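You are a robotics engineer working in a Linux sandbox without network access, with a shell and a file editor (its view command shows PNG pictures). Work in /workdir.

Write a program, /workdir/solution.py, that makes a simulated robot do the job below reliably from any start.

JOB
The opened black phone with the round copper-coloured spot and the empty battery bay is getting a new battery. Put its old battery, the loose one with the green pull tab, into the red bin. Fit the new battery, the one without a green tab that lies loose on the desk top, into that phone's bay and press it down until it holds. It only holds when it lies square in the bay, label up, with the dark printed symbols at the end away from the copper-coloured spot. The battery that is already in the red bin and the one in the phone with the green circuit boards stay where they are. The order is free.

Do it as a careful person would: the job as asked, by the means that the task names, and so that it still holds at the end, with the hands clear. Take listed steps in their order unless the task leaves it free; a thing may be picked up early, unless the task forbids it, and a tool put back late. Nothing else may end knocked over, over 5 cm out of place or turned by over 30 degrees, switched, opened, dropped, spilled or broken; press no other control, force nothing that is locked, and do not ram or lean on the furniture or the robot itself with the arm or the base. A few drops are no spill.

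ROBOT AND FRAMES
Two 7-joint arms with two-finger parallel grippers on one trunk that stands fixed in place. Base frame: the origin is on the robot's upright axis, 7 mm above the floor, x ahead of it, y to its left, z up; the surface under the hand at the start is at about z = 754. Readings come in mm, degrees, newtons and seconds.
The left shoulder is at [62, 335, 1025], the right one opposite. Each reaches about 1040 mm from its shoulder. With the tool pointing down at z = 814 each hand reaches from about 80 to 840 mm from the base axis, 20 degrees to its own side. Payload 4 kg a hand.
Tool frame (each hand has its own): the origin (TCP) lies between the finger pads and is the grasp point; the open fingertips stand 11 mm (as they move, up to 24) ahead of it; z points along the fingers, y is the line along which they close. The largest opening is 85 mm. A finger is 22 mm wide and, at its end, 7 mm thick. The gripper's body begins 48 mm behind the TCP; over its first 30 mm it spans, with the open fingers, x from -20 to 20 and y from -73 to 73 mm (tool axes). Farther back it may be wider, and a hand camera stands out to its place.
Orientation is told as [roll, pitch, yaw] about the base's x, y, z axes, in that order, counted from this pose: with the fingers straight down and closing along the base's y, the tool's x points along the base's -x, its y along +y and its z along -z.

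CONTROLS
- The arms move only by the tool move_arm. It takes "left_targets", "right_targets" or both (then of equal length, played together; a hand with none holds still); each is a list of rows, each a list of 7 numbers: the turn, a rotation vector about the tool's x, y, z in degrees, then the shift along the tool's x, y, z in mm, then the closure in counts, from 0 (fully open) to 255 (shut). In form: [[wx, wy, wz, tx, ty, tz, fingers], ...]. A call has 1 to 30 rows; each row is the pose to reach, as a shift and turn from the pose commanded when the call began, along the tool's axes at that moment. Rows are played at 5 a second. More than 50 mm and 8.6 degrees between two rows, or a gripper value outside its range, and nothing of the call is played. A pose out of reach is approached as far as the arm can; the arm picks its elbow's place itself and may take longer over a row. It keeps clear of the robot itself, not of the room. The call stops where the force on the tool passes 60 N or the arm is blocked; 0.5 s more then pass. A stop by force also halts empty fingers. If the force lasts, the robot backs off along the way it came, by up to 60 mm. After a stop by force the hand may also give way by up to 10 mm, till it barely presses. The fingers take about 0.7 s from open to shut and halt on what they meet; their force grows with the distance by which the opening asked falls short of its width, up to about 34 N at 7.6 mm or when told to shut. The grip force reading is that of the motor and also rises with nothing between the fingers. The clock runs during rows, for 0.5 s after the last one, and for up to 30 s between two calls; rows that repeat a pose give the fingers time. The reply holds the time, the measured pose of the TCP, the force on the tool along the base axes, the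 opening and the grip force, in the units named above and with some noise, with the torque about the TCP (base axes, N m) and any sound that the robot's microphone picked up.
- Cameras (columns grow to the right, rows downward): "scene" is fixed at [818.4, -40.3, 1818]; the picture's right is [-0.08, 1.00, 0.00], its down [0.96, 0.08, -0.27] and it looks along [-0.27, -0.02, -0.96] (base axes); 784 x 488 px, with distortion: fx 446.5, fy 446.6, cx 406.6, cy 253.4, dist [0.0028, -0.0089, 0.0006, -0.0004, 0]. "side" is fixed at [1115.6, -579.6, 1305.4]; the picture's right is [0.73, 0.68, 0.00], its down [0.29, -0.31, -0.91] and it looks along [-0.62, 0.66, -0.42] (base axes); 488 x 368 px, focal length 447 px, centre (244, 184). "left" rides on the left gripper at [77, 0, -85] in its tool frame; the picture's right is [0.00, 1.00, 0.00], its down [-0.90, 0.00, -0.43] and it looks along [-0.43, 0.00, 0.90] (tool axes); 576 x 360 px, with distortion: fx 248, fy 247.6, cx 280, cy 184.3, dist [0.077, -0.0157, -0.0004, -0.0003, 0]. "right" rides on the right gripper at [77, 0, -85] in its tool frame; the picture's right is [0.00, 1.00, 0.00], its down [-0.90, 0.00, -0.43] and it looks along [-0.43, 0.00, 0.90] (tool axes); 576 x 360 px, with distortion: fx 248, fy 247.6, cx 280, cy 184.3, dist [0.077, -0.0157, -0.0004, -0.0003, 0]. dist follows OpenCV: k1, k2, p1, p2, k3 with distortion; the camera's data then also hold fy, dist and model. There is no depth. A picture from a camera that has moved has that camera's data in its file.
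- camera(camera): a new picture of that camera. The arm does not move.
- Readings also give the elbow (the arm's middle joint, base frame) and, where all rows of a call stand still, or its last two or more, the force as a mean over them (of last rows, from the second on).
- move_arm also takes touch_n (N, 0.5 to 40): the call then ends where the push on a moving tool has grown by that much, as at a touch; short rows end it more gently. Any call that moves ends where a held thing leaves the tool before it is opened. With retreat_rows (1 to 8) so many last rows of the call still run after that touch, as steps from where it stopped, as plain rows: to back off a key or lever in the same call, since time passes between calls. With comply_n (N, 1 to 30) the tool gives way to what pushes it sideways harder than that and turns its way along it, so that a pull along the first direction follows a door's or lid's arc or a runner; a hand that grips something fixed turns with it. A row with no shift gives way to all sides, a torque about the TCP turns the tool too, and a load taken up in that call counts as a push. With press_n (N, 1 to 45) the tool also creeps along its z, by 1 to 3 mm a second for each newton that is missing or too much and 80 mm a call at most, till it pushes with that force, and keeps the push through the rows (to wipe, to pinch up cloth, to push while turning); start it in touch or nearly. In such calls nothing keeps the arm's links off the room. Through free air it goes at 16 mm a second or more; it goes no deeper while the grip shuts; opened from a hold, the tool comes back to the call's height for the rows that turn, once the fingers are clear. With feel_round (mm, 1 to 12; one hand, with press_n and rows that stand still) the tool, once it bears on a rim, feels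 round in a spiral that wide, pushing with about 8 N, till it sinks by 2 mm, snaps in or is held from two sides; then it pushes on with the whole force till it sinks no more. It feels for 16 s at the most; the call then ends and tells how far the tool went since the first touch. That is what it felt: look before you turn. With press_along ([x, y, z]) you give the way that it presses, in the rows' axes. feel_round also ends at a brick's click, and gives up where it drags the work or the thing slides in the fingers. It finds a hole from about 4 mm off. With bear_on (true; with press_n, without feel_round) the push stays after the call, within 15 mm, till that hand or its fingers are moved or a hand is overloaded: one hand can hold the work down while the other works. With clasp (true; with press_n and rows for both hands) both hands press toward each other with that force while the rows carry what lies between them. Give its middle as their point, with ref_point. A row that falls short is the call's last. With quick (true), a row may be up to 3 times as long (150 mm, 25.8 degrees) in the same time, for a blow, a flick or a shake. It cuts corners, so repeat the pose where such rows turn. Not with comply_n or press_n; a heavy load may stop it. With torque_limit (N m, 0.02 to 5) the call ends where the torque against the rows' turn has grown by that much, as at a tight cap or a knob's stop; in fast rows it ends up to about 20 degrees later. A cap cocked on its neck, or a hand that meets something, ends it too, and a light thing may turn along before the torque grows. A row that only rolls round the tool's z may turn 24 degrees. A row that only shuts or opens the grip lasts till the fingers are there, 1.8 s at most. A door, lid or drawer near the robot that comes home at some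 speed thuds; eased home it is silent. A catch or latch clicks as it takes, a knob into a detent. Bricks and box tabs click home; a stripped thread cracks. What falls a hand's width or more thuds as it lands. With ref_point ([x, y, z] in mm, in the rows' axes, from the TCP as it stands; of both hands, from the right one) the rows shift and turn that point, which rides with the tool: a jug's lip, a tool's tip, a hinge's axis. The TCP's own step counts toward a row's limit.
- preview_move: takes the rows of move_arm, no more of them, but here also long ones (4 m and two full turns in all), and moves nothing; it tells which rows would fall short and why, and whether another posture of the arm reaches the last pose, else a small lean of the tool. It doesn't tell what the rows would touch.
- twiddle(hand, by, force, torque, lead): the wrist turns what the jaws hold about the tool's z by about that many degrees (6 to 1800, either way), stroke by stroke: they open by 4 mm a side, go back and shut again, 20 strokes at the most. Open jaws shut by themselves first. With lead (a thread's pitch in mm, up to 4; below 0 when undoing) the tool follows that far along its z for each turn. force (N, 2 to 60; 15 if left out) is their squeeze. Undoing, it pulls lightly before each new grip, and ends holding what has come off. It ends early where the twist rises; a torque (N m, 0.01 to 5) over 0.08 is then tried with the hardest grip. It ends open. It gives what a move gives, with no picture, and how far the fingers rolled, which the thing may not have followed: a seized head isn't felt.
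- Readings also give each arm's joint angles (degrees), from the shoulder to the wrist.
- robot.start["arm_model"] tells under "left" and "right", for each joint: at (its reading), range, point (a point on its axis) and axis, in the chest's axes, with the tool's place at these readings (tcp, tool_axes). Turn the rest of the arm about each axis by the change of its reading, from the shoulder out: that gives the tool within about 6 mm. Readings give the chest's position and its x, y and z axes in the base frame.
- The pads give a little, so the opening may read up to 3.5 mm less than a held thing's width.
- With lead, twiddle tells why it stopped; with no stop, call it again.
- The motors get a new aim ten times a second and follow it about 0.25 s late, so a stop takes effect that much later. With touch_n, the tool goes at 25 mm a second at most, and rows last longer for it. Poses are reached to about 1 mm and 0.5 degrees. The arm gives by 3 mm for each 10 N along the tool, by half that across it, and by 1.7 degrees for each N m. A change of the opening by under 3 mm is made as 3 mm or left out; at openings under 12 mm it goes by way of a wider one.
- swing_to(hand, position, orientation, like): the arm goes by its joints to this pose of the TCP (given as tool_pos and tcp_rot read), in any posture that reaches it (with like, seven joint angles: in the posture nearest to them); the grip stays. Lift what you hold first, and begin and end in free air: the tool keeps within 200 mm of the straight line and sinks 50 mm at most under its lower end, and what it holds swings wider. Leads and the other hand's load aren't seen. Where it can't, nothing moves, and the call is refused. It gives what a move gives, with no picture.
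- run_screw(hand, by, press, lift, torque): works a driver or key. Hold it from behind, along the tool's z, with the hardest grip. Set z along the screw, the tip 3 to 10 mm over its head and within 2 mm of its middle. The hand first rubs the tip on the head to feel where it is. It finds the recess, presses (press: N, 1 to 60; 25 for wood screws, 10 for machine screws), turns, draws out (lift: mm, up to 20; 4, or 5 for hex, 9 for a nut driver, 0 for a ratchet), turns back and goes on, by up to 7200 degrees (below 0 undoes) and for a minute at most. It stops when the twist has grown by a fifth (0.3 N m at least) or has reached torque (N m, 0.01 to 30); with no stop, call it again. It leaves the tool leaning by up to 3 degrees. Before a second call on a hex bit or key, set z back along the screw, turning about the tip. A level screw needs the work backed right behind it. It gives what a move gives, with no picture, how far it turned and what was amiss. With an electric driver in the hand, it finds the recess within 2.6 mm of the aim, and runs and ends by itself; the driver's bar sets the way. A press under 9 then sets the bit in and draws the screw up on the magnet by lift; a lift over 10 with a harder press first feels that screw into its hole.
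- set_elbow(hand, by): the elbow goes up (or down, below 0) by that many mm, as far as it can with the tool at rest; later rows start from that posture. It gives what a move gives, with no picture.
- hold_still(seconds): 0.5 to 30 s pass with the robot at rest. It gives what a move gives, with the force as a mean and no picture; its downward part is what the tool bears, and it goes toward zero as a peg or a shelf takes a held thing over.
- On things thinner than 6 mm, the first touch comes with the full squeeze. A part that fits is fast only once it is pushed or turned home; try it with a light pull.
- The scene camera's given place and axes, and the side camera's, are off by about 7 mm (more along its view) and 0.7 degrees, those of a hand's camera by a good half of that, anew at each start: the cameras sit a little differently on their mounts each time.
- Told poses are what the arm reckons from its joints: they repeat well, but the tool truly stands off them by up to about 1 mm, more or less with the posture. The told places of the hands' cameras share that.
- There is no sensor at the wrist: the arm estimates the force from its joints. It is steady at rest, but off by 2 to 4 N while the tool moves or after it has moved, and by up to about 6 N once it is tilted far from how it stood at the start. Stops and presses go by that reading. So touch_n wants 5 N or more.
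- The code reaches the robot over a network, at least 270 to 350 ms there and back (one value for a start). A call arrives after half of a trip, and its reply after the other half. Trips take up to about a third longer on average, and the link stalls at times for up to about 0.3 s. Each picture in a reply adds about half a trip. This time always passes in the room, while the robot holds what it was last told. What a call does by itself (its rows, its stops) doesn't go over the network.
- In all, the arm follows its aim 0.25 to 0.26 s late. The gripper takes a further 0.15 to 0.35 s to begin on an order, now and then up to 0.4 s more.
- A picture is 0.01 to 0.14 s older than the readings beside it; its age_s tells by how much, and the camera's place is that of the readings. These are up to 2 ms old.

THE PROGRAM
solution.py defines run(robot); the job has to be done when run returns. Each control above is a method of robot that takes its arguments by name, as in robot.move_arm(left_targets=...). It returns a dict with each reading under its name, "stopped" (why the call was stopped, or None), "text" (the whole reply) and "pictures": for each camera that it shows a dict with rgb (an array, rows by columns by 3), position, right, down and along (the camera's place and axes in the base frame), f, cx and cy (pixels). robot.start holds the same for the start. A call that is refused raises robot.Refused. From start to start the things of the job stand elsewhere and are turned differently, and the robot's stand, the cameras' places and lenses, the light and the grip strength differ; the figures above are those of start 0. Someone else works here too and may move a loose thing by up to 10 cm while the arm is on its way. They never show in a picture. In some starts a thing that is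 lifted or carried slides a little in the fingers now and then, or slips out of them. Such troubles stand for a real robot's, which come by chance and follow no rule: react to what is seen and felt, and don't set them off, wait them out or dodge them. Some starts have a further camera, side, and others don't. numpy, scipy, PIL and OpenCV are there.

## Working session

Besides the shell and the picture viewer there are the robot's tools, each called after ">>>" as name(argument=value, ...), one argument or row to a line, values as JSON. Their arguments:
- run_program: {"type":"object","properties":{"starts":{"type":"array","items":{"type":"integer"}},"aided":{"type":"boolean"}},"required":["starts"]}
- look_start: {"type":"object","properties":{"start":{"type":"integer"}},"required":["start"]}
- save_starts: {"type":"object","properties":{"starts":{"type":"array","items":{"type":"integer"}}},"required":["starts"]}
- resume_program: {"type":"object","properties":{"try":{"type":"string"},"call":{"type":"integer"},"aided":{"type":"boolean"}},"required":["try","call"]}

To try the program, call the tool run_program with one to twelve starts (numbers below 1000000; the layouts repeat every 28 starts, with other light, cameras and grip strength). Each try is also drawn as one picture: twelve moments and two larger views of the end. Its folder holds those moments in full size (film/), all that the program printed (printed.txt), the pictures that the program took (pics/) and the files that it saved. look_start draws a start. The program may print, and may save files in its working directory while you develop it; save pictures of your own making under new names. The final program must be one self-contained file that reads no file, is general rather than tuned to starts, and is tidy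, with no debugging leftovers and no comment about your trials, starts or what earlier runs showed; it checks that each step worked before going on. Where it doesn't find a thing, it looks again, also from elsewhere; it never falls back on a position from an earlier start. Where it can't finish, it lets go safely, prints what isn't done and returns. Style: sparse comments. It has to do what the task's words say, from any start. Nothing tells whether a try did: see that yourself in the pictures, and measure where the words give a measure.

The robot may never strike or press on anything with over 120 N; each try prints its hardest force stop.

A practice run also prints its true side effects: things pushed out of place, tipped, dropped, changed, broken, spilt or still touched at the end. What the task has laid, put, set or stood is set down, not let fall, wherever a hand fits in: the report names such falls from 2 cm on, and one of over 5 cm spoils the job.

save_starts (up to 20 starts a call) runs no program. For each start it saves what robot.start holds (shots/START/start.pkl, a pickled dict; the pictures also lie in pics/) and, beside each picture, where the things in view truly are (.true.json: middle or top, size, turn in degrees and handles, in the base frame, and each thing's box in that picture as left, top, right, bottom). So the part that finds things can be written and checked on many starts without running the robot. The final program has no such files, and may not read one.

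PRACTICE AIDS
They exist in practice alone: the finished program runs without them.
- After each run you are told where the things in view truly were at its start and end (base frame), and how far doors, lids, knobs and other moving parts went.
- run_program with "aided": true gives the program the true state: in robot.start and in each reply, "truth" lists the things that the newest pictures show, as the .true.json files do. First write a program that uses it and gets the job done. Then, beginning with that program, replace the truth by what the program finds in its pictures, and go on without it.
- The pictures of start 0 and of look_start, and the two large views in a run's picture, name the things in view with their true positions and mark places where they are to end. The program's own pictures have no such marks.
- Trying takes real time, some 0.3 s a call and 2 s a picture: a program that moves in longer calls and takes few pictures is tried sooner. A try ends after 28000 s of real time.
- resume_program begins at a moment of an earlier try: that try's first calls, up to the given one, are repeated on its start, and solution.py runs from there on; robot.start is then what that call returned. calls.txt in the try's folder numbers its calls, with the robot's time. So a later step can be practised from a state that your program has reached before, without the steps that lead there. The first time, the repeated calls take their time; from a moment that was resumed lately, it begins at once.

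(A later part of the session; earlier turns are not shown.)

View /tmp/m.png

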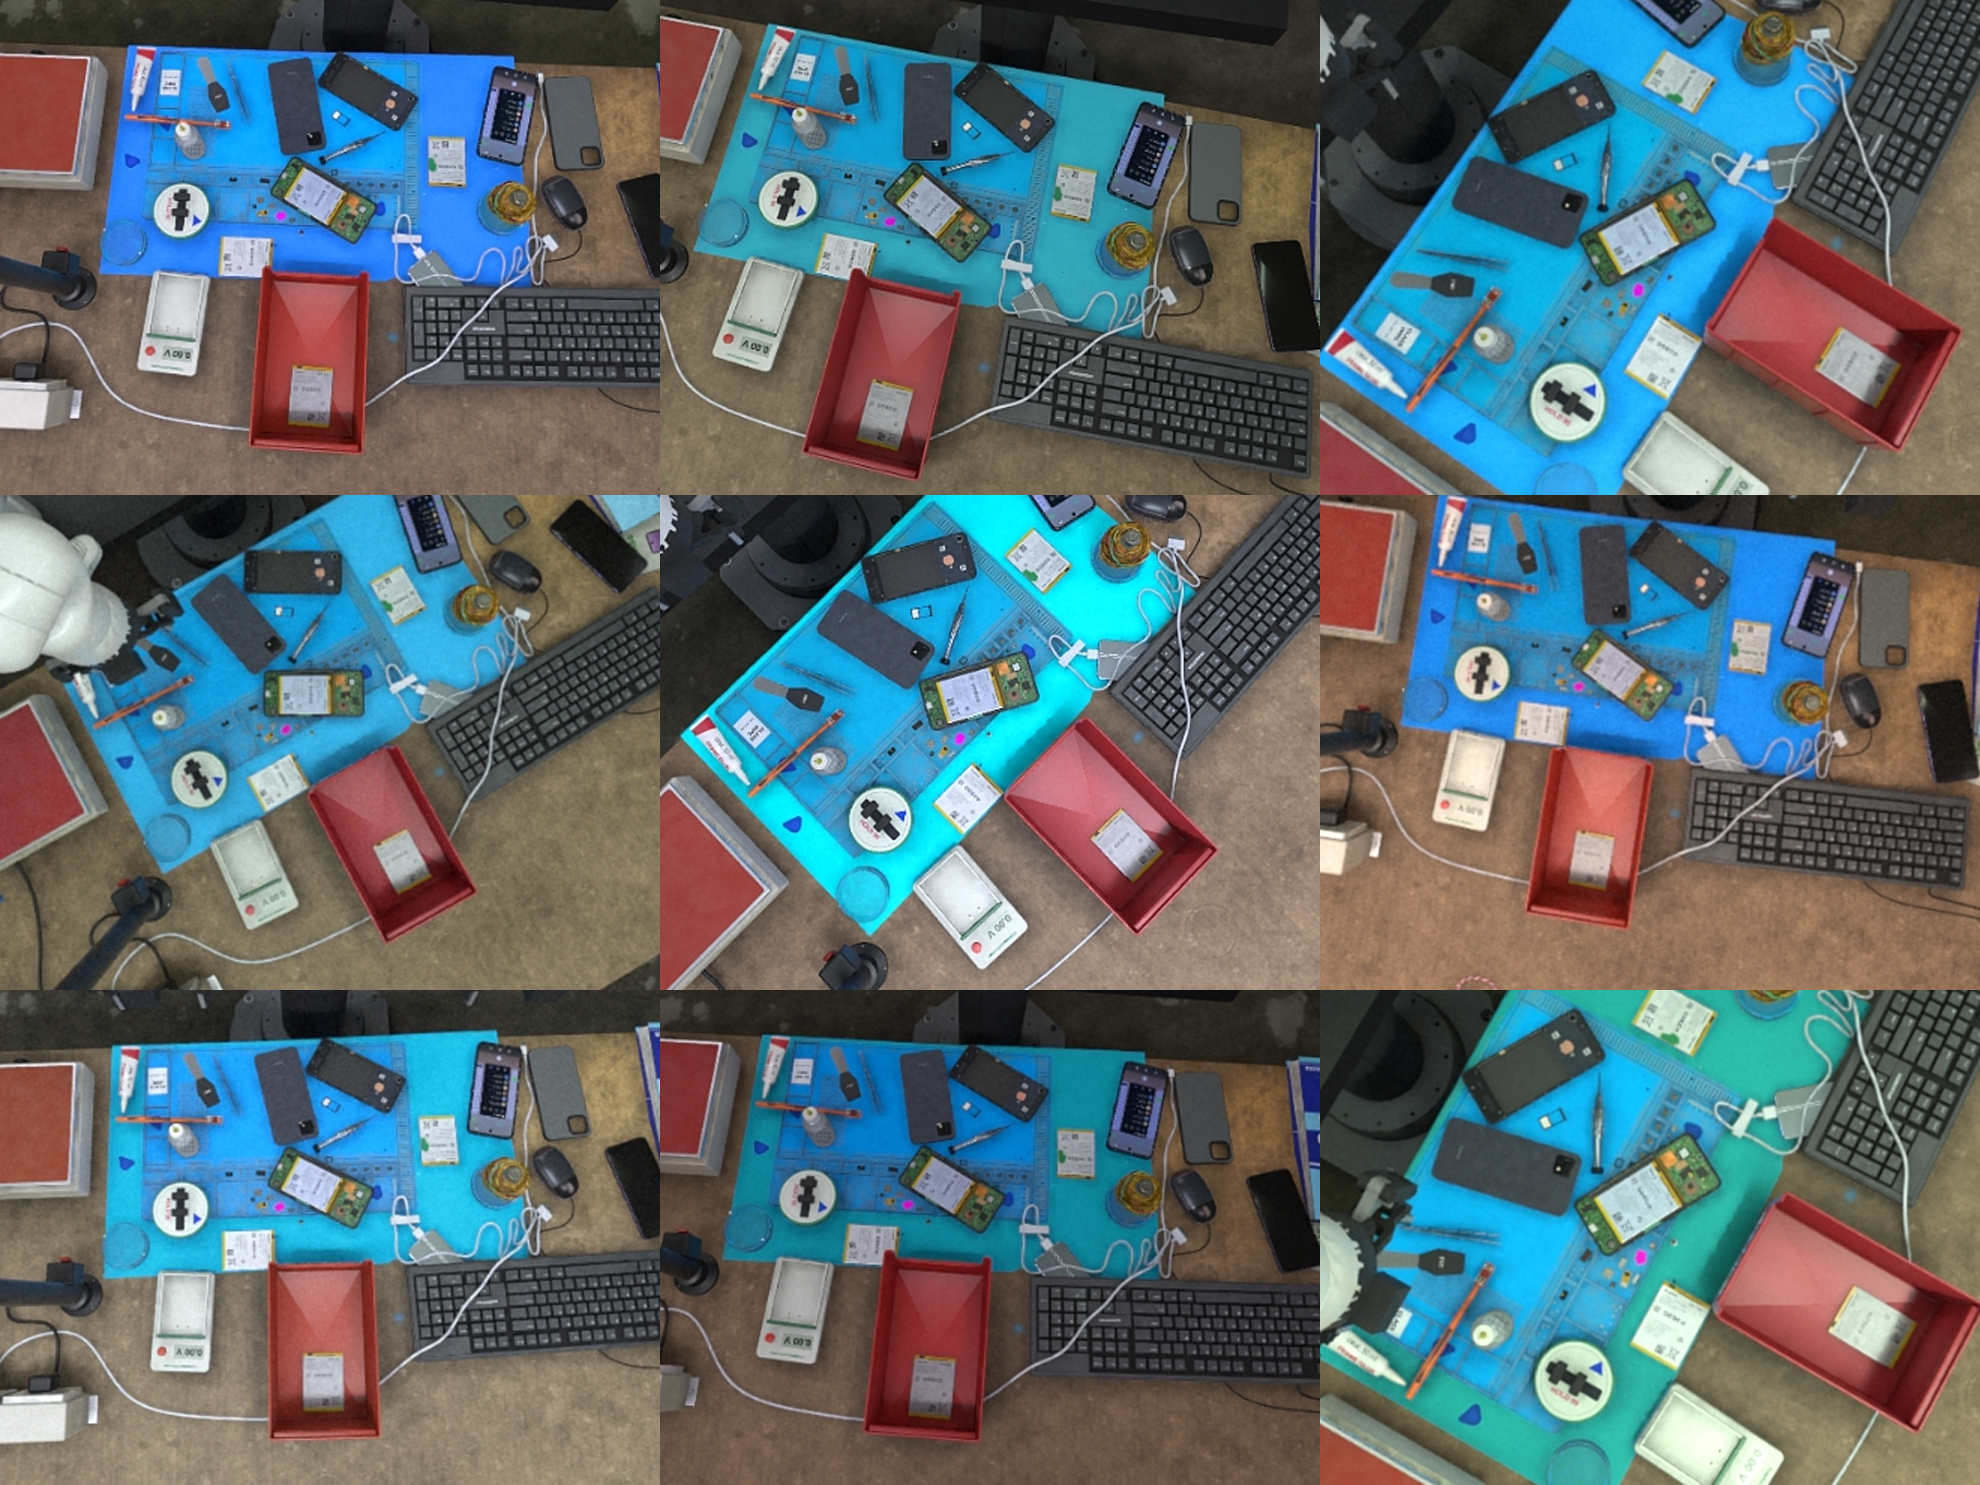

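```bash
cd /workdir; cat > /tmp/t.py <<'E'
import json,glob,pickle,collections
c=collections.Counter()
ex={}
for s in range(14):
    seen={}
    for f in glob.glob(f'shots/{s}/pics/*.true.json'):
        for t in json.load(open(f))['things']:
            seen[t['name']]=t
    for n in seen: c[n]+=1; ex.setdefault(n,(s,seen[n]))
    d=pickle.load(open(f'shots/{s}/start.pkl','rb'))
    print(s,d['left_tool_pos'],d['right_tool_pos'],[(k,v['position'].round().tolist(),v['f'],v['rgb'].shape) for k,v in d['pictures'].items()])
for n in c: print(n,c[n],ex[n])
E
python3 /tmp/t.py
mkdir -p dev; cat > dev/geo.py <<'E'
import numpy as np, cv2, json, pickle
def project(pic,P):
    P=np.asarray(P,float); d=P-np.asarray(pic['position'])
    z=d@np.asarray(pic['along']); z=np.where(z<1,np.nan,z)
    x=d@np.asarray(pic['right'])/z; y=d@np.asarray(pic['down'])/z
    k1,k2,p1,p2,k3=pic.get('dist',[0]*5)
    r=x*x+y*y; g=1+k1*r+k2*r*r+k3*r**3
    g=np.where(r>2.6,np.nan,g)
    u=x*g+2*p1*x*y+p2*(r+2*x*x); v=y*g+p1*(r+2*y*y)+2*p2*x*y
    return np.stack([u*pic['f']+pic['cx'],v*pic.get('fy',pic['f'])+pic['cy']],-1)
def ortho(pic,x0,x1,y0,y1,z,res=1.0):
    X,Y=np.meshgrid(np.arange(x0,x1,res),np.arange(y0,y1,res),indexing='ij')
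    uv=np.nan_to_num(project(pic,np.stack([X,Y,np.full_like(X,z)],-1)),nan=-99).astype(np.float32)
    return cv2.remap(pic['rgb'],uv[...,0],uv[...,1],cv2.INTER_CUBIC)
def load(path):
    p=json.load(open(path.replace('.png','.json')))
    for k in ('position','right','down','along'): p[k]=np.array(p[k])
    p['rgb']=cv2.imread(path)[...,::-1].copy(); return p
def save(path,im): cv2.imwrite(path,np.ascontiguousarray(im[...,::-1]) if im.ndim==3 else im)
E
cd dev; python3 -c "
from geo import *
ims=[]
for s in (2,4):
  d=pickle.load(open(f'../shots/{s}/start.pkl','rb'))
  ims.append(np.hstack([ortho(d['pictures'][c],280.,1000.,-330.,330.,760 if s==2 else 770) for c in ('scene','left','right')]))
save('/tmp/m.png',np.vstack(ims))
"
```

```text
0 [332.7, 176.3, 1181.0] [339.9, -160.2, 1181.8] [('scene', [818.0, -40.0, 1818.0], 446.5, (488, 784, 3)), ('right', [263.0, -161.0, 1266.0], 248.0, (360, 576, 3)), ('left', [254.0, 176.0, 1265.0], 248.0, (360, 576, 3)), ('side', [1116.0, -580.0, 1305.0], 447.4, (368, 488, 3))]
1 [358.7, 113.7, 1188.8] [324.4, -190.3, 1195.0] [('scene', [818.0, 13.0, 1817.0], 474.9, (488, 784, 3)), ('right', [248.0, -190.0, 1279.0], 248.0, (360, 576, 3)), ('left', [281.0, 114.0, 1273.0], 248.0, (360, 576, 3)), ('side', [1279.0, -429.0, 1222.0], 438.7, (368, 488, 3))]
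2 [433.8, 152.8, 1123.3] [418.6, -189.5, 1154.3] [('scene', [762.0, -256.0, 1797.0], 566.9, (488, 784, 3)), ('right', [343.0, -190.0, 1238.0], 248.0, (360, 576, 3)), ('left', [356.0, 153.0, 1208.0], 248.0, (360, 576, 3)), ('side', [1429.0, -3.0, 1183.0], 451.8, (368, 488, 3))]
3 [341.4, 157.7, 1176.8] [412.4, -203.3, 1101.1] [('scene', [594.0, -69.0, 1853.0], 449.7, (488, 784, 3)), ('right', [336.0, -204.0, 1186.0], 248.0, (360, 576, 3)), ('left', [263.0, 158.0, 1261.0], 248.0, (360, 576, 3)), ('side', [1338.0, -129.0, 1282.0], 430.9, (368, 488, 3))]
4 [401.0, 224.4, 1170.3] [348.9, -140.0, 1166.0] [('scene', [661.0, -69.0, 1855.0], 502.9, (488, 784, 3)), ('right', [272.0, -140.0, 1250.0], 248.0, (360, 576, 3)), ('left', [323.0, 225.0, 1255.0], 248.0, (360, 576, 3)), ('side', [1331.0, -263.0, 1257.0], 440.1, (368, 488, 3))]
5 [350.3, 136.7, 1162.6] [346.2, -147.5, 1174.9] [('scene', [586.0, -61.0, 1862.0], 444.7, (488, 784, 3)), ('right', [270.0, -148.0, 1258.0], 248.0, (360, 576, 3)), ('left', [273.0, 137.0, 1247.0], 248.0, (360, 576, 3)), ('side', [1052.0, -638.0, 1323.0], 450.0, (368, 488, 3))]
6 [414.8, 198.4, 1121.0] [412.2, -203.1, 1124.9] [('scene', [759.0, -51.0, 1822.0], 435.9, (488, 784, 3)), ('right', [336.0, -204.0, 1210.0], 248.0, (360, 576, 3)), ('left', [337.0, 199.0, 1206.0], 248.0, (360, 576, 3)), ('side', [1342.0, -161.0, 1270.0], 446.3, (368, 488, 3))]
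7 [344.5, 150.3, 1171.3] [408.4, -211.1, 1112.4] [('scene', [877.0, -5.0, 1805.0], 446.5, (488, 784, 3)), ('right', [332.0, -212.0, 1197.0], 248.0, (360, 576, 3)), ('left', [266.0, 151.0, 1256.0], 248.0, (360, 576, 3)), ('side', [1207.0, -534.0, 1261.0], 465.5, (368, 488, 3))]
8 [346.8, 145.6, 1171.9] [418.2, -190.3, 1146.5] [('scene', [581.0, -84.0, 1861.0], 609.0, (488, 784, 3)), ('right', [341.0, -190.0, 1231.0], 248.0, (360, 576, 3)), ('left', [269.0, 146.0, 1256.0], 248.0, (360, 576, 3)), ('side', [116.0, 764.0, 1121.0], 479.8, (368, 488, 3))]
9 [417.5, 193.4, 1121.0] [354.0, -127.1, 1170.6] [('scene', [680.0, 62.0, 1852.0], 472.1, (488, 784, 3)), ('right', [277.0, -128.0, 1255.0], 248.0, (360, 576, 3)), ('left', [339.0, 194.0, 1206.0], 248.0, (360, 576, 3)), ('side', [592.0, -810.0, 1239.0], 404.1, (368, 488, 3))]
10 [351.2, 135.2, 1199.9] [352.3, -131.3, 1182.3] [('scene', [630.0, -164.0, 1847.0], 651.2, (488, 784, 3)), ('right', [276.0, -131.0, 1267.0], 248.0, (360, 576, 3)), ('left', [273.0, 135.0, 1284.0], 248.0, (360, 576, 3)), ('side', [1408.0, 8.0, 1208.0], 451.5, (368, 488, 3))]
11 [349.7, 139.9, 1169.7] [342.9, -155.3, 1182.4] [('scene', [642.0, 137.0, 1851.0], 672.3, (488, 784, 3)), ('right', [266.0, -155.0, 1267.0], 248.0, (360, 576, 3)), ('left', [272.0, 140.0, 1254.0], 248.0, (360, 576, 3)), ('side', [1222.0, -430.0, 1308.0], 424.8, (368, 488, 3))]
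12 [422.8, 182.2, 1121.6] [354.9, -124.3, 1193.6] [('scene', [399.0, -4.0, 1845.0], 425.9, (488, 784, 3)), ('right', [279.0, -125.0, 1278.0], 248.0, (360, 576, 3)), ('left', [345.0, 182.0, 1206.0], 248.0, (360, 576, 3)), ('side', [732.0, 871.0, 1133.0], 457.6, (368, 488, 3))]
13 [349.5, 139.5, 1198.8] [402.0, -222.4, 1115.6] [('scene', [700.0, -10.0, 1850.0], 475.6, (488, 784, 3)), ('right', [325.0, -223.0, 1200.0], 248.0, (360, 576, 3)), ('left', [272.0, 140.0, 1283.0], 248.0, (360, 576, 3)), ('side', [418.0, 794.0, 1183.0], 476.0, (368, 488, 3))]
green-tab battery 14 (0, {'name': 'green-tab battery', 'centre': [509.0, 153.0, 756.0], 'size': [62.0, 84.0, 4.0], 'yaw': -87.0, 'tilt': 0, 'foot_top_z': [754.0, 758.0], 'box': [252, 172, 282, 207]})
red battery bin 14 (0, {'name': 'red battery bin', 'centre': [834.0, -42.0, 818.0], 'size': [150.0, 235.0, 125.0], 'yaw': -88.0, 'tilt': 1, 'foot_top_z': [754.0, 883.0], 'handles': [[720.0, -46.0, 819.0]], 'box': [145, 262, 230, 371]})
opened black phone 14 (0, {'name': 'opened black phone', 'centre': [397.0, 15.0, 760.0], 'size': [73.0, 162.0, 7.0], 'yaw': -27.0, 'tilt': 0, 'foot_top_z': [756.0, 763.0], 'box': [154, 106, 242, 172]})
needle cap 14 (0, {'name': 'needle cap', 'centre': [525.0, -264.0, 871.0], 'size': [22.0, 22.0, 45.0], 'yaw': -87.0, 'tilt': 0, 'foot_top_z': [849.0, 894.0], 'box': [15, 213, 46, 233]})
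spirit bottle cap 11 (0, {'name': 'spirit bottle cap', 'centre': [584.0, 244.0, 859.0], 'size': [22.0, 22.0, 12.0], 'yaw': -87.0, 'tilt': 0, 'foot_top_z': [853.0, 865.0], 'box': [305, 241, 316, 253]})
steel tweezers 12 (0, {'name': 'steel tweezers', 'centre': [420.0, -201.0, 761.0], 'size': [5.0, 120.0, 9.0], 'yaw': -65.0, 'tilt': 0, 'foot_top_z': [756.0, 766.0], 'box': [65, 122, 113, 174]})
tweezer leg 12 (0, {'name': 'tweezer leg', 'centre': [415.0, -209.0, 761.0], 'moves': 'turns', 'axis': [-0.01, 0.0, 1.0], 'pivot': [368.0, -228.0, 760.0], 'now': -0.0, 'shut_open': [0.0, 4.0], 'box': [65, 124, 109, 176]})
grey back shell 12 (0, {'name': 'grey back shell', 'centre': [434.0, -103.0, 760.0], 'size': [77.0, 166.0, 8.0], 'yaw': -75.0, 'tilt': 0, 'foot_top_z': [756.0, 764.0], 'box': [105, 114, 177, 196]})
speaker cover 8 (0, {'name': 'speaker cover', 'centre': [366.0, -46.0, 762.0], 'size': [68.0, 22.0, 1.0], 'yaw': -27.0, 'tilt': 0, 'foot_top_z': [762.0, 763.0], 'box': [155, 107, 175, 142]})
needle bottle 12 (0, {'name': 'needle bottle', 'centre': [525.0, -264.0, 808.0], 'size': [38.0, 38.0, 103.0], 'yaw': -87.0, 'tilt': 0, 'foot_top_z': [756.0, 859.0], 'box': [35, 188, 86, 221]})
cased phone 8 (0, {'name': 'cased phone', 'centre': [419.0, 252.0, 758.0], 'size': [78.0, 9.0, 167.0], 'yaw': -99.0, 'tilt': 90, 'foot_top_z': [754.0, 763.0], 'box': [289, 110, 343, 191]})
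flat pry tool 11 (0, {'name': 'flat pry tool', 'centre': [407.0, -250.0, 758.0], 'size': [32.0, 107.0, 3.0], 'yaw': -61.0, 'tilt': 0, 'foot_top_z': [756.0, 759.0], 'box': [39, 117, 90, 167]})
board cover 10 (0, {'name': 'board cover', 'centre': [422.0, 63.0, 762.0], 'size': [68.0, 48.0, 1.0], 'yaw': -27.0, 'tilt': 0, 'foot_top_z': [762.0, 763.0], 'box': [207, 135, 240, 172]})
white phone plug 4 (0, {'name': 'white phone plug', 'centre': [342.0, 308.0, 756.0], 'size': [10.0, 6.0, 23.0], 'yaw': 96.0, 'tilt': 90, 'foot_top_z': [753.0, 759.0], 'box': [342, 109, 348, 126]})
green battery pull tab 7 (2, {'name': 'green battery pull tab', 'centre': [543.0, 134.0, 758.0], 'handles': [[544.0, 137.0, 758.0]], 'moves': 'turns', 'axis': [1.0, 0.05, 0.0], 'pivot': [541.0, 129.0, 757.0], 'now': 7.9, 'shut_open': [0.0, 150.0], 'box': [267, 165, 274, 176]})
glass spirit bottle 7 (2, {'name': 'glass spirit bottle', 'centre': [610.0, 248.0, 807.0], 'size': [79.0, 79.0, 108.0], 'yaw': -87.0, 'tilt': 0, 'foot_top_z': [753.0, 861.0], 'box': [307, 183, 352, 239]})
precision screwdriver 3 (2, {'name': 'precision screwdriver', 'centre': [523.0, 5.0, 761.0], 'size': [12.0, 12.0, 113.0], 'yaw': -59.0, 'tilt': 89, 'foot_top_z': [755.0, 768.0], 'box': [175, 147, 226, 178]})
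orange toothbrush 5 (3, {'name': 'orange toothbrush', 'centre': [432.0, -289.0, 769.0], 'size': [175.0, 12.0, 15.0], 'yaw': 86.0, 'tilt': 2, 'foot_top_z': [759.0, 780.0], 'box': [4, 145, 106, 157]})
silicone repair mat 7 (3, {'name': 'silicone repair mat', 'centre': [456.0, -111.0, 759.0], 'size': [450.0, 296.0, 6.0], 'yaw': -92.0, 'tilt': 0, 'foot_top_z': [757.0, 762.0], 'box': [5, 77, 262, 225]})
blue opening pick 5 (3, {'name': 'blue opening pick', 'centre': [435.0, -313.0, 760.0], 'size': [24.0, 27.0, 1.0], 'yaw': 108.0, 'tilt': 0, 'foot_top_z': [759.0, 760.0], 'box': [39, 143, 54, 157]})
wipe sachet 6 (3, {'name': 'wipe sachet', 'centre': [360.0, -309.0, 760.0], 'size': [32.0, 46.0, 2.0], 'yaw': -91.0, 'tilt': 0, 'foot_top_z': [759.0, 761.0], 'box': [18, 99, 47, 125]})
earpiece speaker 4 (3, {'name': 'earpiece speaker', 'centre': [532.0, -143.0, 760.0], 'size': [16.0, 8.0, 2.0], 'yaw': -98.0, 'tilt': 0, 'foot_top_z': [759.0, 761.0], 'box': [142, 191, 151, 196]})
board holder jaw 2 (3, {'name': 'board holder jaw', 'centre': [590.0, -274.0, 785.0], 'handles': [[590.0, -274.0, 786.0]], 'moves': 'slides', 'axis': [1.0, -0.04, 0.06], 'now': -0.0, 'shut_open': [0.0, 26.0], 'box': [78, 218, 94, 226]})
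SIM card 3 (5, {'name': 'SIM card', 'centre': [402.0, -63.0, 761.0], 'size': [12.0, 9.0, 1.0], 'yaw': -39.0, 'tilt': 0, 'foot_top_z': [761.0, 761.0], 'box': [174, 134, 181, 142]})
glue tube 1 (7, {'name': 'glue tube', 'centre': [409.0, -369.0, 770.0], 'size': [32.0, 123.0, 21.0], 'yaw': -92.0, 'tilt': 7, 'foot_top_z': [752.0, 787.0], 'box': [-22, 101, 14, 169]})
grey phone case 2 (9, {'name': 'grey phone case', 'centre': [393.0, 375.0, 762.0], 'size': [80.0, 163.0, 10.0], 'yaw': -80.0, 'tilt': 0, 'foot_top_z': [757.0, 767.0], 'box': [358, 37, 416, 148]})
computer mouse 1 (9, {'name': 'computer mouse', 'centre': [533.0, 363.0, 773.0], 'size': [55.0, 94.0, 32.0], 'yaw': -57.0, 'tilt': 0, 'foot_top_z': [757.0, 789.0], 'box': [346, 152, 384, 196]})
right mouse button 1 (9, {'name': 'right mouse button', 'centre': [565.0, 369.0, 777.0], 'handles': [[567.0, 371.0, 778.0]], 'moves': 'slides', 'axis': [0.0, 0.0, -1.0], 'now': -0.0, 'shut_open': [0.0, 1.0], 'box': [361, 187, 374, 196]})
SIM tray 3 (9, {'name': 'SIM tray', 'centre': [433.0, -11.0, 761.0], 'size': [18.0, 30.0, 2.0], 'yaw': -30.0, 'tilt': 0, 'foot_top_z': [760.0, 762.0], 'box': [151, 113, 171, 130]})
precision screwdriver swivel cap 1 (12, {'name': 'precision screwdriver swivel cap', 'centre': [545.0, -21.0, 770.0], 'moves': 'turns', 'axis': [0.42, -0.91, 0.02], 'pivot': [545.0, -20.0, 770.0], 'now': -0.0, 'shut_open': [0.0, 360.0], 'box': [171, 177, 180, 185]})
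```

View /tmp/m.png

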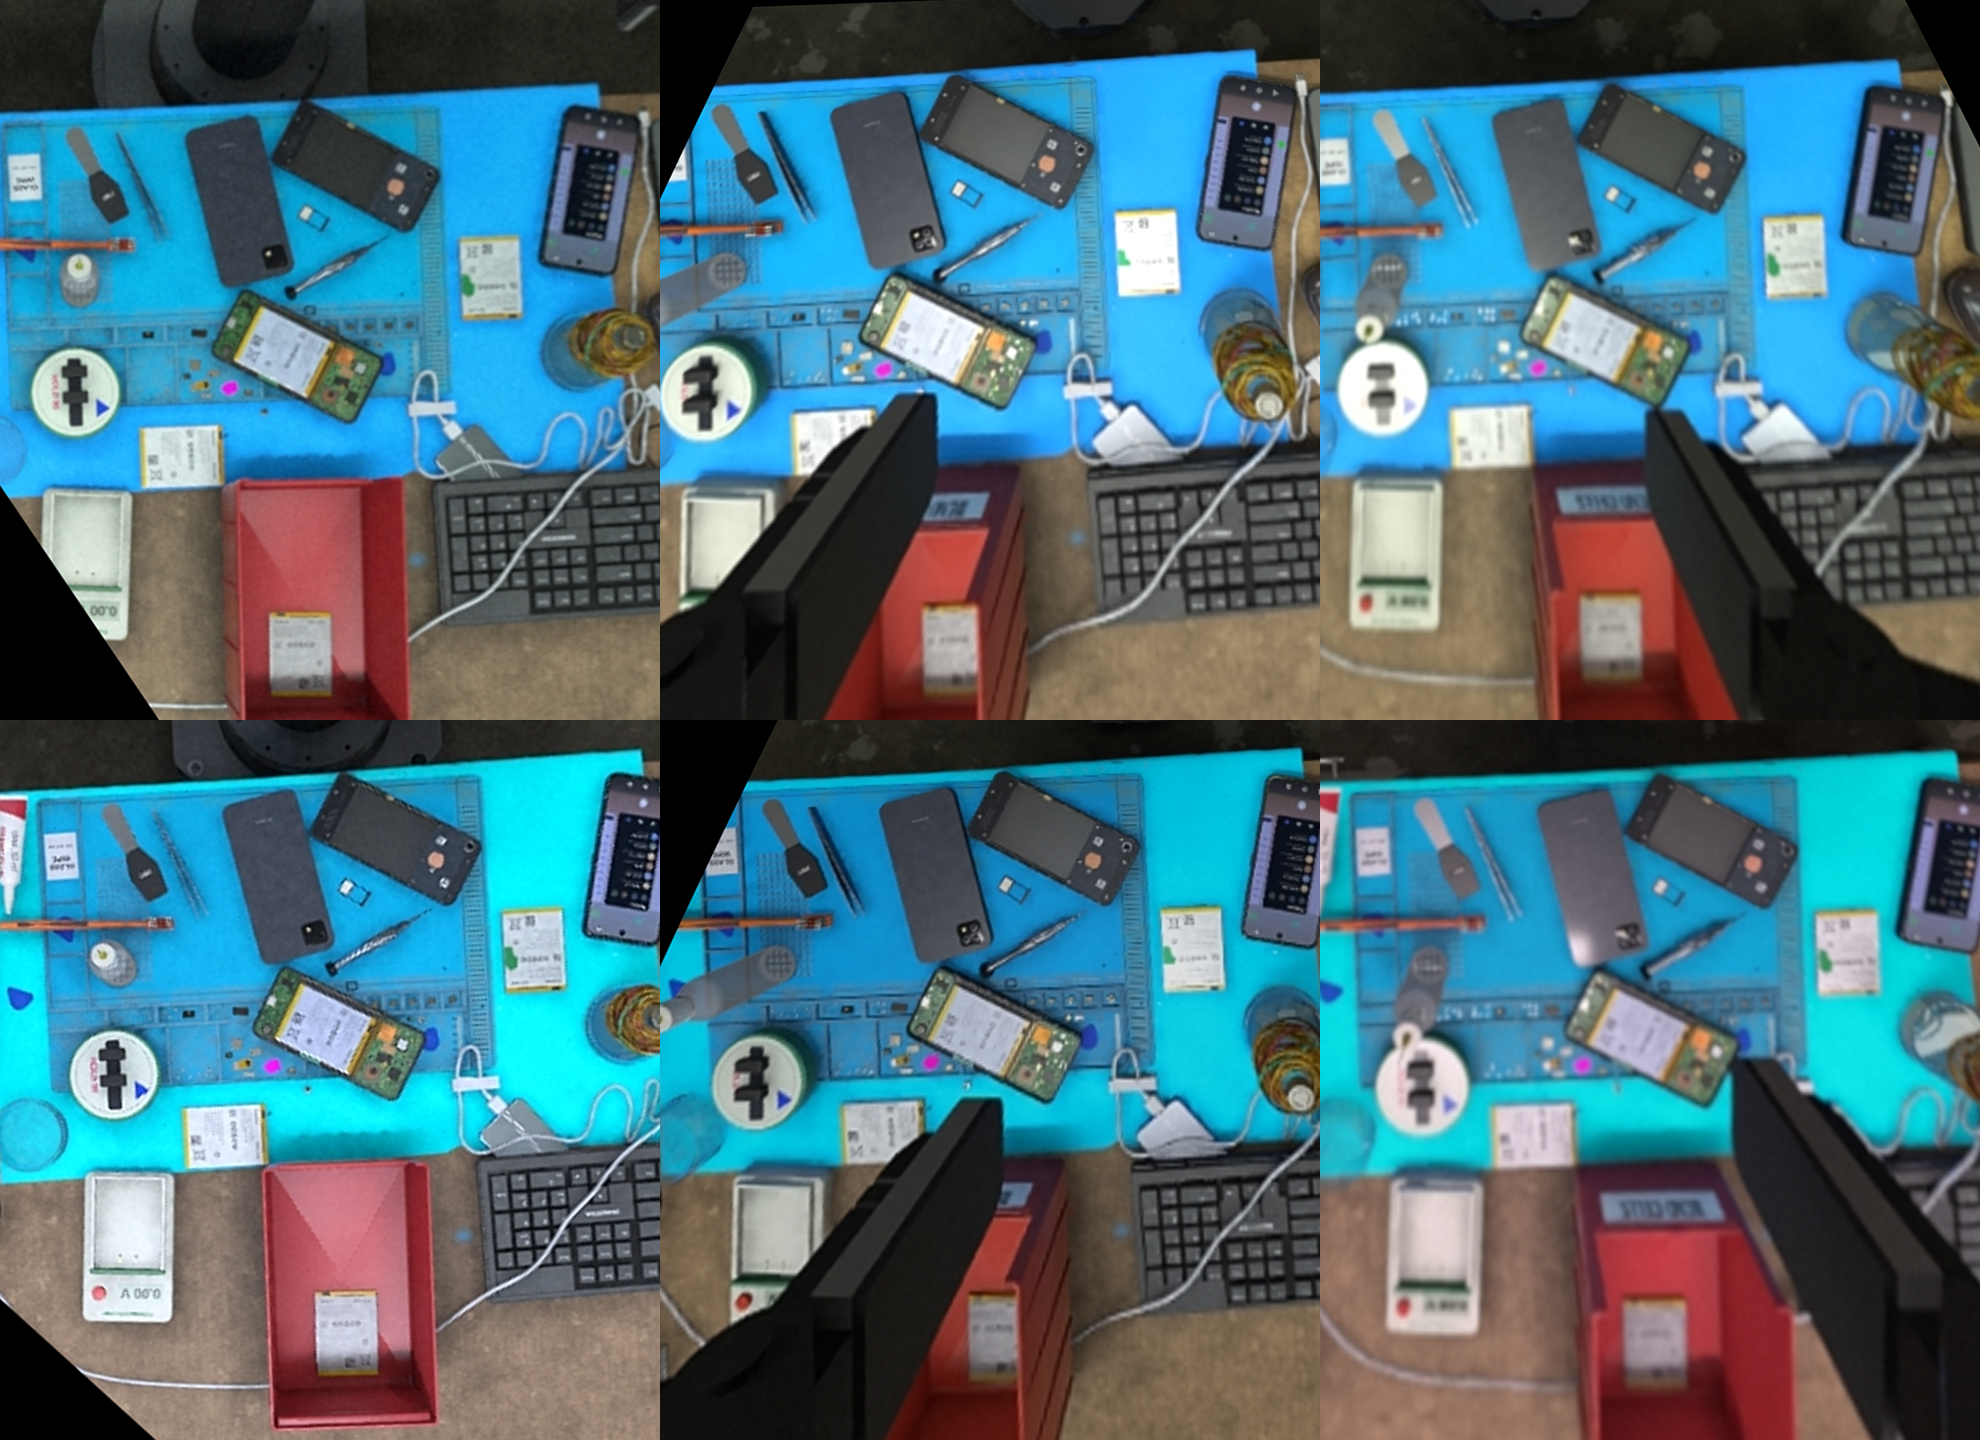

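```bash
cd /workdir; cat > dev/base.py <<'E'
import numpy as np, cv2, json, pickle
from scipy.spatial.transform import Rotation as Rot
DOWN=np.diag([-1.,1.,-1.])
def ori(yaw=0,pitch=0,roll=0):
    return Rot.from_euler('xyz',[roll,pitch,yaw],degrees=True).as_matrix()@DOWN
class Arm:
    def __init__(s,robot,side):
        s.robot,s.side,s.last=robot,side,robot.start
    def get(s,k): return np.array(s.last[f'{s.side}_{k}'],float)
    @property
    def p(s): return s.get('tool_pos')
    @property
    def R(s):
        r=s.get('tcp_rot'); return ori(r[2],r[1],r[0])
    grip=0
    def show(s,tag=''):
        print(tag,s.side,'t',s.last['t'],s.p,s.get('tcp_rot'),'F',s.get('force'),'T',s.get('torque'),'w',s.get('gripper_width'),s.get('finger_force'),s.get('joint angles'),s.last['stopped'],s.last.get('sound'))
    def rows(s,rows,**k):
        s.last=s.robot.move_arm(**{s.side+'_targets':[[float(v) for v in r] for r in rows]},**k); return s.last
    def move(s,p,R=None,step=40,turn=8,hold=0,**k):
        R0=s.R; d=R0.T@(np.array(p,float)-s.p)
        w=np.zeros(3) if R is None else Rot.from_matrix(R0.T@R).as_rotvec(degrees=True)
        n=int(max(1,np.ceil(np.linalg.norm(d)/step),np.ceil(np.linalg.norm(w)/turn)))
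        rows=[[*(w*i/n),*(d*i/n),s.grip] for i in range(1,n+1)]
        return s.rows(rows+rows[-1:]*hold,**k)
    def fingers(s,c,n=1):
        s.grip=c; return s.rows([[0,0,0,0,0,0,c]]*n)
    def swing(s,p,rpy,like=None):
        k={} if like is None else {'like':like}
        s.last=s.robot.swing_to(hand=s.side,position=[float(v) for v in p],orientation=[float(v) for v in rpy],**k)
    def pic(s,cam=None):
        r=s.robot.camera(camera=cam or s.side); return r
E
cat dev/base.py > solution.py; cat >> solution.py <<'E'
def run(robot):
    T={t['name']:t for t in robot.start['truth']}
    print(list(T))
    L,R=Arm(robot,'left'),Arm(robot,'right')
    ob=np.array(T['green-tab battery']['centre']); ph=np.array(T['opened black phone']['centre']); z=ob[2]
    L.move(ob+[0,0,100],ori(3)); L.show(); print(L.last['text'], L.last.keys(), list(L.last['pictures']))
    r=L.pic(); print(r['text'],r.keys())
    L.move(ob+[0,0,45],ori(3)); L.show(); L.pic()
    L.move([400,250,1000],ori(0)); L.show()
    R.swing([600,-200,1000],[0,0,93]); R.show()
    R.pic('side'); R.pic('scene'); R.pic()
    R.move([690,-150,z+150],ori(93)); R.show(); r=R.pic(); print([ (t['name'],t['centre']) for t in r['truth']])
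    R.move([690,-150,z+60],ori(93)); R.show(); r=R.pic(); print([t for t in r['truth'] if 'batt' in t['name']])
    R.pic('side')
    R.move([660,-150,z+160],ori(93)); R.show()
    R.move(ph+[0,0,130],ori(63)); R.show(); R.pic()
    R.move(ph+[0,0,70],ori(63)); R.show(); R.pic()
    R.move(ph+[0,0,35],ori(63)); R.show(); r=R.pic(); print(r['truth'])
    R.move([450,-100,900],ori(0)); R.show()
    L.move([450,90,1000],ori(0,0,-70)); L.show(); L.pic()
    R.move([450,-100,900],ori(-80)); R.show(); L.pic()
E
```

```text
(no output)
```

>>> run_program(
  starts=[0],
  aided=true,
)

```text
start 0: the program ran to its end; ended at 42 s after 26 calls; force stops 0; side effects: none; picture: runs/002_start0/film.png
truly, at the start (base frame, mm): green-tab battery middle [509.0, 153.0, 756.0], turned -87.0 degrees; red battery bin middle [834.0, -42.0, 818.0], turned -88.0 degrees; opened black phone middle [397.0, 15.0, 760.0], turned -27.0 degrees; needle cap middle [525.0, -264.0, 871.0], turned -87.0 degrees; spirit bottle cap middle [584.0, 244.0, 859.0], turned -87.0 degrees; steel tweezers middle [420.0, -201.0, 761.0], turned -65.0 degrees; tweezer leg middle [415.0, -209.0, 761.0], turned to -0.0 degrees (shut 0.0, open 4.0); grey back shell middle [434.0, -103.0, 760.0], turned -75.0 degrees; speaker cover middle [366.0, -46.0, 762.0], turned -27.0 degrees; needle bottle middle [525.0, -264.0, 808.0], turned -87.0 degrees; cased phone middle [419.0, 252.0, 758.0], turned -99.0 degrees; flat pry tool middle [407.0, -250.0, 758.0], turned -61.0 degrees; board cover middle [422.0, 63.0, 762.0], turned -27.0 degrees; white phone plug middle [342.0, 308.0, 756.0], turned 96.0 degrees
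truly, at the end (base frame, mm): green-tab battery middle [509.0, 153.0, 756.0], turned -87.0 degrees; red battery bin middle [834.0, -42.0, 818.0], turned -88.0 degrees; opened black phone middle [397.0, 15.0, 760.0], turned -27.0 degrees; grey back shell middle [434.0, -103.0, 760.0], turned -75.0 degrees; silicone repair mat middle [491.0, -116.0, 756.0], turned -87.0 degrees; SIM card middle [444.0, -35.0, 757.0], turned -32.0 degrees; SIM tray middle [449.0, -27.0, 757.0], turned -32.0 degrees; precision screwdriver swivel cap middle [527.0, -51.0, 763.0], turned to -0.0 degrees (shut 0.0, open 360.0); speaker cover middle [366.0, -46.0, 762.0], turned -27.0 degrees; precision screwdriver middle [496.0, 1.0, 762.0], turned -59.0 degrees; steel tweezers middle [420.0, -201.0, 761.0], turned -65.0 degrees; tweezer leg middle [415.0, -209.0, 761.0], turned to -0.0 degrees (shut 0.0, open 4.0); needle cap middle [525.0, -264.0, 871.0], turned -87.0 degrees; camera bracket middle [544.0, -30.0, 757.0], turned -84.0 degrees; earpiece speaker middle [569.0, -142.0, 757.0], turned -94.0 degrees; silver battery middle [587.0, -57.0, 764.0], turned -26.0 degrees
truly, parts that move: tweezer leg turns from 0 (shut) to 4 (open) degrees: -0 at the start, -0 to -0 on the way, -0 at the end; green battery pull tab turns from 0 (shut) to 150 (open) degrees: 7.9 at the start, 7.9 to 7.9 on the way, 7.9 at the end; phone side key slides from 0 (shut) to 1 (open) mm: -0 at the start, -0 to -0 on the way, -0 at the end; left mouse button slides from 0 (shut) to 1 (open) mm: -0 at the start, -0 to -0 on the way, -0 at the end; right mouse button slides from 0 (shut) to 1 (open) mm: -0 at the start, -0 to -0 on the way, -0 at the end; board holder jaw slides from 0 (shut) to 26 (open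) mm: -0 at the start, -0 to -0 on the way, -0 at the end; precision screwdriver swivel cap turns from 0 (shut) to 360 (open) degrees: -0 at the start, -0 to -0 on the way, -0 at the end
'name': 'opened black phone', 'centre': [397.0, 15.0, 760.0], 'size': [73.0, 162.0, 7.0], 'yaw': -27.0, 'tilt': 0, 'foot_top_z': [756.0, 763.0]}, {'name': 'board cover screw', 'centre': [420.0, 41.0, 762.0], 'size': [3.0, 3.0, 3.0], 'yaw': -27.0, 'tilt': 0, 'foot_top_z': [761.0, 764.0]}, {'name': 'board cover screw', 'centre': [440.0, 31.0, 762.0], 'size': [3.0, 3.0, 3.0], 'yaw': -27.0, 'tilt': 0, 'foot_top_z': [761.0, 764.0]}, {'name': 'board cover', 'centre': [422.0, 63.0, 762.0], 'size': [68.0, 48.0, 1.0], 'yaw': -27.0, 'tilt': 0, 'foot_top_z': [762.0, 763.0]}, {'name': 'speaker cover screw', 'centre': [393.0, -53.0, 762.0], 'size': [3.0, 3.0, 3.0], 'yaw': -27.0, 'tilt': 0, 'foot_top_z': [761.0, 764.0]}, {'name': 'SIM tray', 'centre': [449.0, -27.0, 757.0], 'size': [18.0, 30.0, 2.0], 'yaw': -32.0, 'tilt': 0, 'foot_top_z': [756.0, 759.0]}, {'name': 'speaker cover', 'centre': [366.0, -46.0, 762.0], 'size': [68.0, 22.0, 1.0], 'yaw': -27.0, 'tilt': 0, 'foot_top_z': [762.0, 763.0]}, {'name': 'speaker cover screw', 'centre': [344.0, -28.0, 762.0], 'size': [3.0, 3.0, 3.0], 'yaw': -27.0, 'tilt': 0, 'foot_top_z': [761.0, 764.0]}, {'name': 'SIM card', 'centre': [444.0, -35.0, 757.0], 'size': [12.0, 9.0, 1.0], 'yaw': -32.0, 'tilt': 0, 'foot_top_z': [757.0, 757.0]}, {'name': 'board cover screw', 'centre': [420.0, 86.0, 762.0], 'size': [3.0, 3.0, 3.0], 'yaw': -27.0, 'tilt': 0, 'foot_top_z': [761.0, 764.0]}, {'name': 'speaker cover screw', 'centre': [375.0, -58.0, 762.0], 'size': [3.0, 3.0, 3.0], 'yaw': -27.0, 'tilt': 0, 'foot_top_z': [761.0, 764.0]}, {'name': 'speaker cover screw', 'centre': [350.0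, -45.0, 762.0], 'size': [3.0, 3.0, 3.0], 'yaw': -27.0, 'tilt': 0, 'foot_top_z': [761.0, 764.0]}, {'name': 'board cover screw', 'centre': [455.0, 68.0, 762.0], 'size': [3.0, 3.0, 3.0], 'yaw': -27.0, 'tilt': 0, 'foot_top_z': [761.0, 764.0]}, {'name': 'precision screwdriver', 'centre': [496.0, 1.0, 762.0], 'size': [12.0, 12.0, 113.0], 'yaw': -59.0, 'tilt': 89, 'foot_top_z': [756.0, 769.0]}]
 right t 35.7 [448.9 -99.6 900.5] [ 0.1 -0.1  0.2] F [-0.2  1.  -2.3] T [-0.16  0.14  0.02] w 85.3 0.1 [  71.2   42.1   67.6   99.8  -42.2   67.7 -171.1] None None
 left t 38.9 [450.4  89.3 999.8] [-69.9  -0.3  -0.2] F [ 1.7 -1.1 -0.4] T [-0.19 -0.01 -0.16] w 85.3 0.1 [-51.5  69.  -82.4 114.   -2.2  30.2 175.5] None None
 right t 41.5 [ 449.6 -101.1  900. ] [  0.1  -0.2 -29.9] F [-0.8  1.1 -0.4] T [-0.17  0.01  0.02] w 85.3 0.2 [  70.2   83.   119.5   99.9  -76.9  117.2 -175.1] None None
```

```bash
cd /workdir/runs/002_start0; cut -c1-700 printed.txt; ls . pics; cat calls.txt | cut -c1-150 | head -8
```

```text
['green-tab battery', 'red battery bin', 'opened black phone', 'needle cap', 'spirit bottle cap', 'steel tweezers', 'tweezer leg', 'grey back shell', 'speaker cover', 'needle bottle', 'cased phone', 'flat pry tool', 'board cover', 'white phone plug']
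 left t 2.7 [509.2 153.  855.7] [0.  0.1 2.8] F [ 1.8 -1.   0.7] T [0.11 0.39 0.3 ] w 85.3 0.1 [ 20.1  35.4  -1.9  94.9   1.3  49.8 154.7] None None
t: 2.7
left_tool_pos: [509.2, 153.0, 855.7]
left_tcp_rot: [0.0, 0.1, 2.8]
left_force: [1.8, -1.0, 0.7]
left_torque: [0.11, 0.39, 0.3]
left_gripper_width: 85.3
left_finger_force: 0.1
left_joint angles: [20.1, 35.4, -1.9, 94.9, 1.3, 49.8, 154.7]
left_elbow: [290.2, 251.0, 1368.0]
right_tool_pos: [339.9, -160.2, 1181.8]
right_tcp_rot: [0.0, 0.0, 0.1]
right_force: [0.5, -0.2, -1.1]
right_torque: [0.13, 0.1, -0.04]
right_gripper_width: 85.3
right_finger_force: 0.0
right_joint angles: [30.3, 2.2, -0.7, 79.4, 0.0, 98.4, 149.1]
right_elbow: [76.9, -326.2, 1445.1]
left joints allow a turn about the tool's z of: [70.0, -360.0]
chest position: [-0.1, -0.0, 1024.7]
chest axes: [[1.0, 0.0, 0.0], [0.0, 1.0, 0.0], [0.0, 0.0, 1.0]] dict_keys(['stopped', 'text', 't', 'left_tool_pos', 'left_tcp_rot', 'left_force', 'left_torque', 'left_gripper_width', 'left_finger_force', 'left_joint angles', 'left_elbow', 'right_tool_pos', 'right_tcp_rot', 'right_force', 'right_torque', 'right_gripper_width', 'right_finger_force', 'right_joint angles', 'right_elbow', "left joints allow a turn about the tool's z of", 'chest position', 'chest axes', 'truth', 'pictures']) []
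taken dict_keys(['stopped', 'text', 'taken', 'truth', 'pictures'])
 left t 4.5 [508.5 152.6 801. ] [0.1 0.  3.3] F [ 0.3 -0.8  0.3] T [ 0.16 -0.05  0.1 ] w 85.3 0.0 [ 20.9  40.5  -0.8  97.7   0.8  41.9 154.5] None None
 left t 7.4 [ 399.9  250.9 1000.3] [-0.2  0.   0.1] F [ 0.2 -0.4 -0.1] T [ 0.05 -0.24  0.16] w 85.3 0.1 [  9.1   8.8  -4.2 105.9   0.5  65.3 166.4] None None
 right t 20.0 [ 600.3 -199.7 1000.4] [ 0.1 -0.2 93. ] F [ 1.6  0.3 -0.9] T [0.01 0.45 0.11] w 85.3 0.2 [ 33.7  39.5  41.8  65.4 -25.4  83.9 -83. ] None None
 right t 23.1 [ 689.9 -150.2  905.4] [ 0.   0.2 93. ] F [ 0.3  0.  -2.7] T [-0.15  0.12 -0.05] w 85.3 0.0 [ 28.2  57.5  37.8  45.2 -31.1  84.6 -89.3] None None
[('green-tab battery', [509.0, 153.0, 756.0]), ('red battery bin', [834.0, -42.0, 818.0]), ('opened black phone', [397.0, 15.0, 760.0]), ('new battery', [694.0, -158.0, 756.0]), ('shield can', [632.0, -134.0, 757.0]), ('yellow flex strip', [622.0, -140.0, 757.0]), ('shield can', [613.0, -154.0, 757.0]), ('pink pull tab', [624.0, -110.0, 757.0]), ('shield can', [609.0, -127.0, 757.0]), ('shield can', [629.0, -91.0, 757.0]), ('shield can', [601.0, -145.0, 757.0]), ('vibration motor', [648.0, -75.0, 755.0]), ('board holder jaw', [638.0, -267.0, 782.0]), ('round board holder', [632.0, -267.0, 773.0]), ('earpiece speaker', [569.0, -142.0, 757.0]), ('earpiece speaker', [571.0, -194.0, 757.0])]
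 right t 25.1 [ 690.3 -150.3  816. ] [ 0.   0.2 93. ] F [ 0.9 -0.2 -1.7] T [ 0.17  0.22 -0.03] w 85.3 0.2 [ 29.   62.1  35.8  52.7 -32.4  73.4 -87. ] None None
[{'name': 'green-tab battery', 'centre': [509.0, 153.0, 756.0], 'size': [62.0, 84.0, 4.0], 'yaw': -87.0, 'tilt': 0, 'foot_top_z': [754.0, 758.0]}, {'name': 'red battery bin', 'centre': [834.0, -42.0, 818.0], 'size': [150.0, 235.0, 125.0], 'yaw': -88.0, 'tilt': 1, 'foot_top_z': [754.0, 883.0], 'handles': [[720.0, -46.0, 819.0]]}, {'name': 'new battery', 'centre': [694.0, -158.0, 756.0], 'size': [62.0, 84.0, 4.0], 'yaw': 3.0, 'tilt': 0, 'foot_top_z': [754.0, 758.0]}]
 right t 27.4 [ 659.  -150.5  915.9] [-0.2 -0.4 93.1] F [ 0.4  0.8 -3.9] T [-0.11  0.1  -0.05] w 85.3 0.1 [ 31.1  51.9  37.   55.6 -29.1  80.  -87.8] None None
 right t 29.8 [397.6  15.1 890.5] [-0.4  0.2 62.9] F [ 1.6 -0.4 -2. ] T [0.09 0.32 0.11] w 85.3 0.0 [  75.8   39.1   49.2   93.8  -32.1   62.2 -134.7] None None
 right t 31.4 [396.7  14.8 829.4] [ 0.5  0.2 63. ] F [0.1 1.1 0.1] T [-0.24  0.1   0.13] w 85.3 0.0 [  72.7   43.9   44.8   97.4  -37.1   55.  -130.6] None None
 right t 32.9 [397.9  15.4 794.9] [ 0.1 -0.1 62.9] F [ 0.1 -0.7 -0.7] T [0.12 0.13 0.16] w 85.3 0.1 [  71.5   46.9   42.4   99.   -40.    50.2 -128.5] None None
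[{'name': 'green-tab battery', 'centre': [509.0, 153.0, 756.0], 'size': [62.0, 84.0, 4.0], 'yaw': -87.0, 'tilt': 0, 'foot_top_z': [754.0, 758.0]}, {'name': 'red battery bin', 'centre': [834.0, -42.0, 818.0], 'size': [150.0, 235.0, 125.0], 'yaw': -88.0, 'tilt': 1, 'foot_top_z': [754.0, 883.0], 'handles': [[720.0, -46.0, 819.0]]}, {'name': 'opened black phone', 'centre': [397.0, 15.0, 760.0], 'size': [73.0, 162.0, 7.0], 'yaw': -27.0, 'tilt': 0, 'foot_top_z': [756.0, 763.0]}, {'name': 'board cover screw', 'centre': [420.0, 41.0, 762.0], 'size': [3.0, 3.0, 3.0], 'yaw': -27.0, 'tilt': 0, 'foot_top_z': [761.0, 764.0]}, {'name': 'board cover screw', 'centre': [440.0, 31.0, 762.0], 'size': [3.0, 3.0
 right t 35.7 [448.9 -99.6 900.5] [ 0.1 -0.1  0.2] F [-0.2  1.  -2.3] T [-0.16  0.14  0.02] w 85.3 0.1 [  71.2   42.1   67.6   99.8  -42.2   67.7 -171.1] None None
 left t 38.9 [450.4  89.3 999.8] [-69.9  -0.3  -0.2] F [ 1.7 -1.1 -0.4] T [-0.19 -0.01 -0.16] w 85.3 0.1 [-51.5  69.  -82.4 114.   -2.2  30.2 175.5] None None
 right t 41.5 [ 449.6 -101.1  900. ] [  0.1  -0.2 -29.9] F [-0.8  1.1 -0.4] T [-0.17  0.01  0.02] w 85.3 0.2 [  70.2   83.   119.5   99.9  -76.9  117.2 -175.1] None None
.:
calls.txt
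film
film.png
pics
printed.txt
solution.py

pics:
000_left.json
000_left.png
000_right.json
000_right.png
000_scene.json
000_scene.png
000_side.json
000_side.png
002_left.json
002_left.png
004_left.json
004_left.png
009_side.json
009_side.png
010_scene.json
010_scene.png
011_right.json
011_right.png
013_right.json
013_right.png
015_right.json
015_right.png
016_side.json
016_side.png
020_right.json
020_right.png
023_right.json
023_right.png
025_right.json
025_right.png
029_left.json
029_left.png
031_left.json
031_left.png
1 2.7 s move_arm
2 3.0 s camera
3 4.5 s move_arm
4 4.8 s camera
5 7.4 s move_arm
6 20.0 s swing_to
7 20.3 s camera
8 20.8 s camera
```

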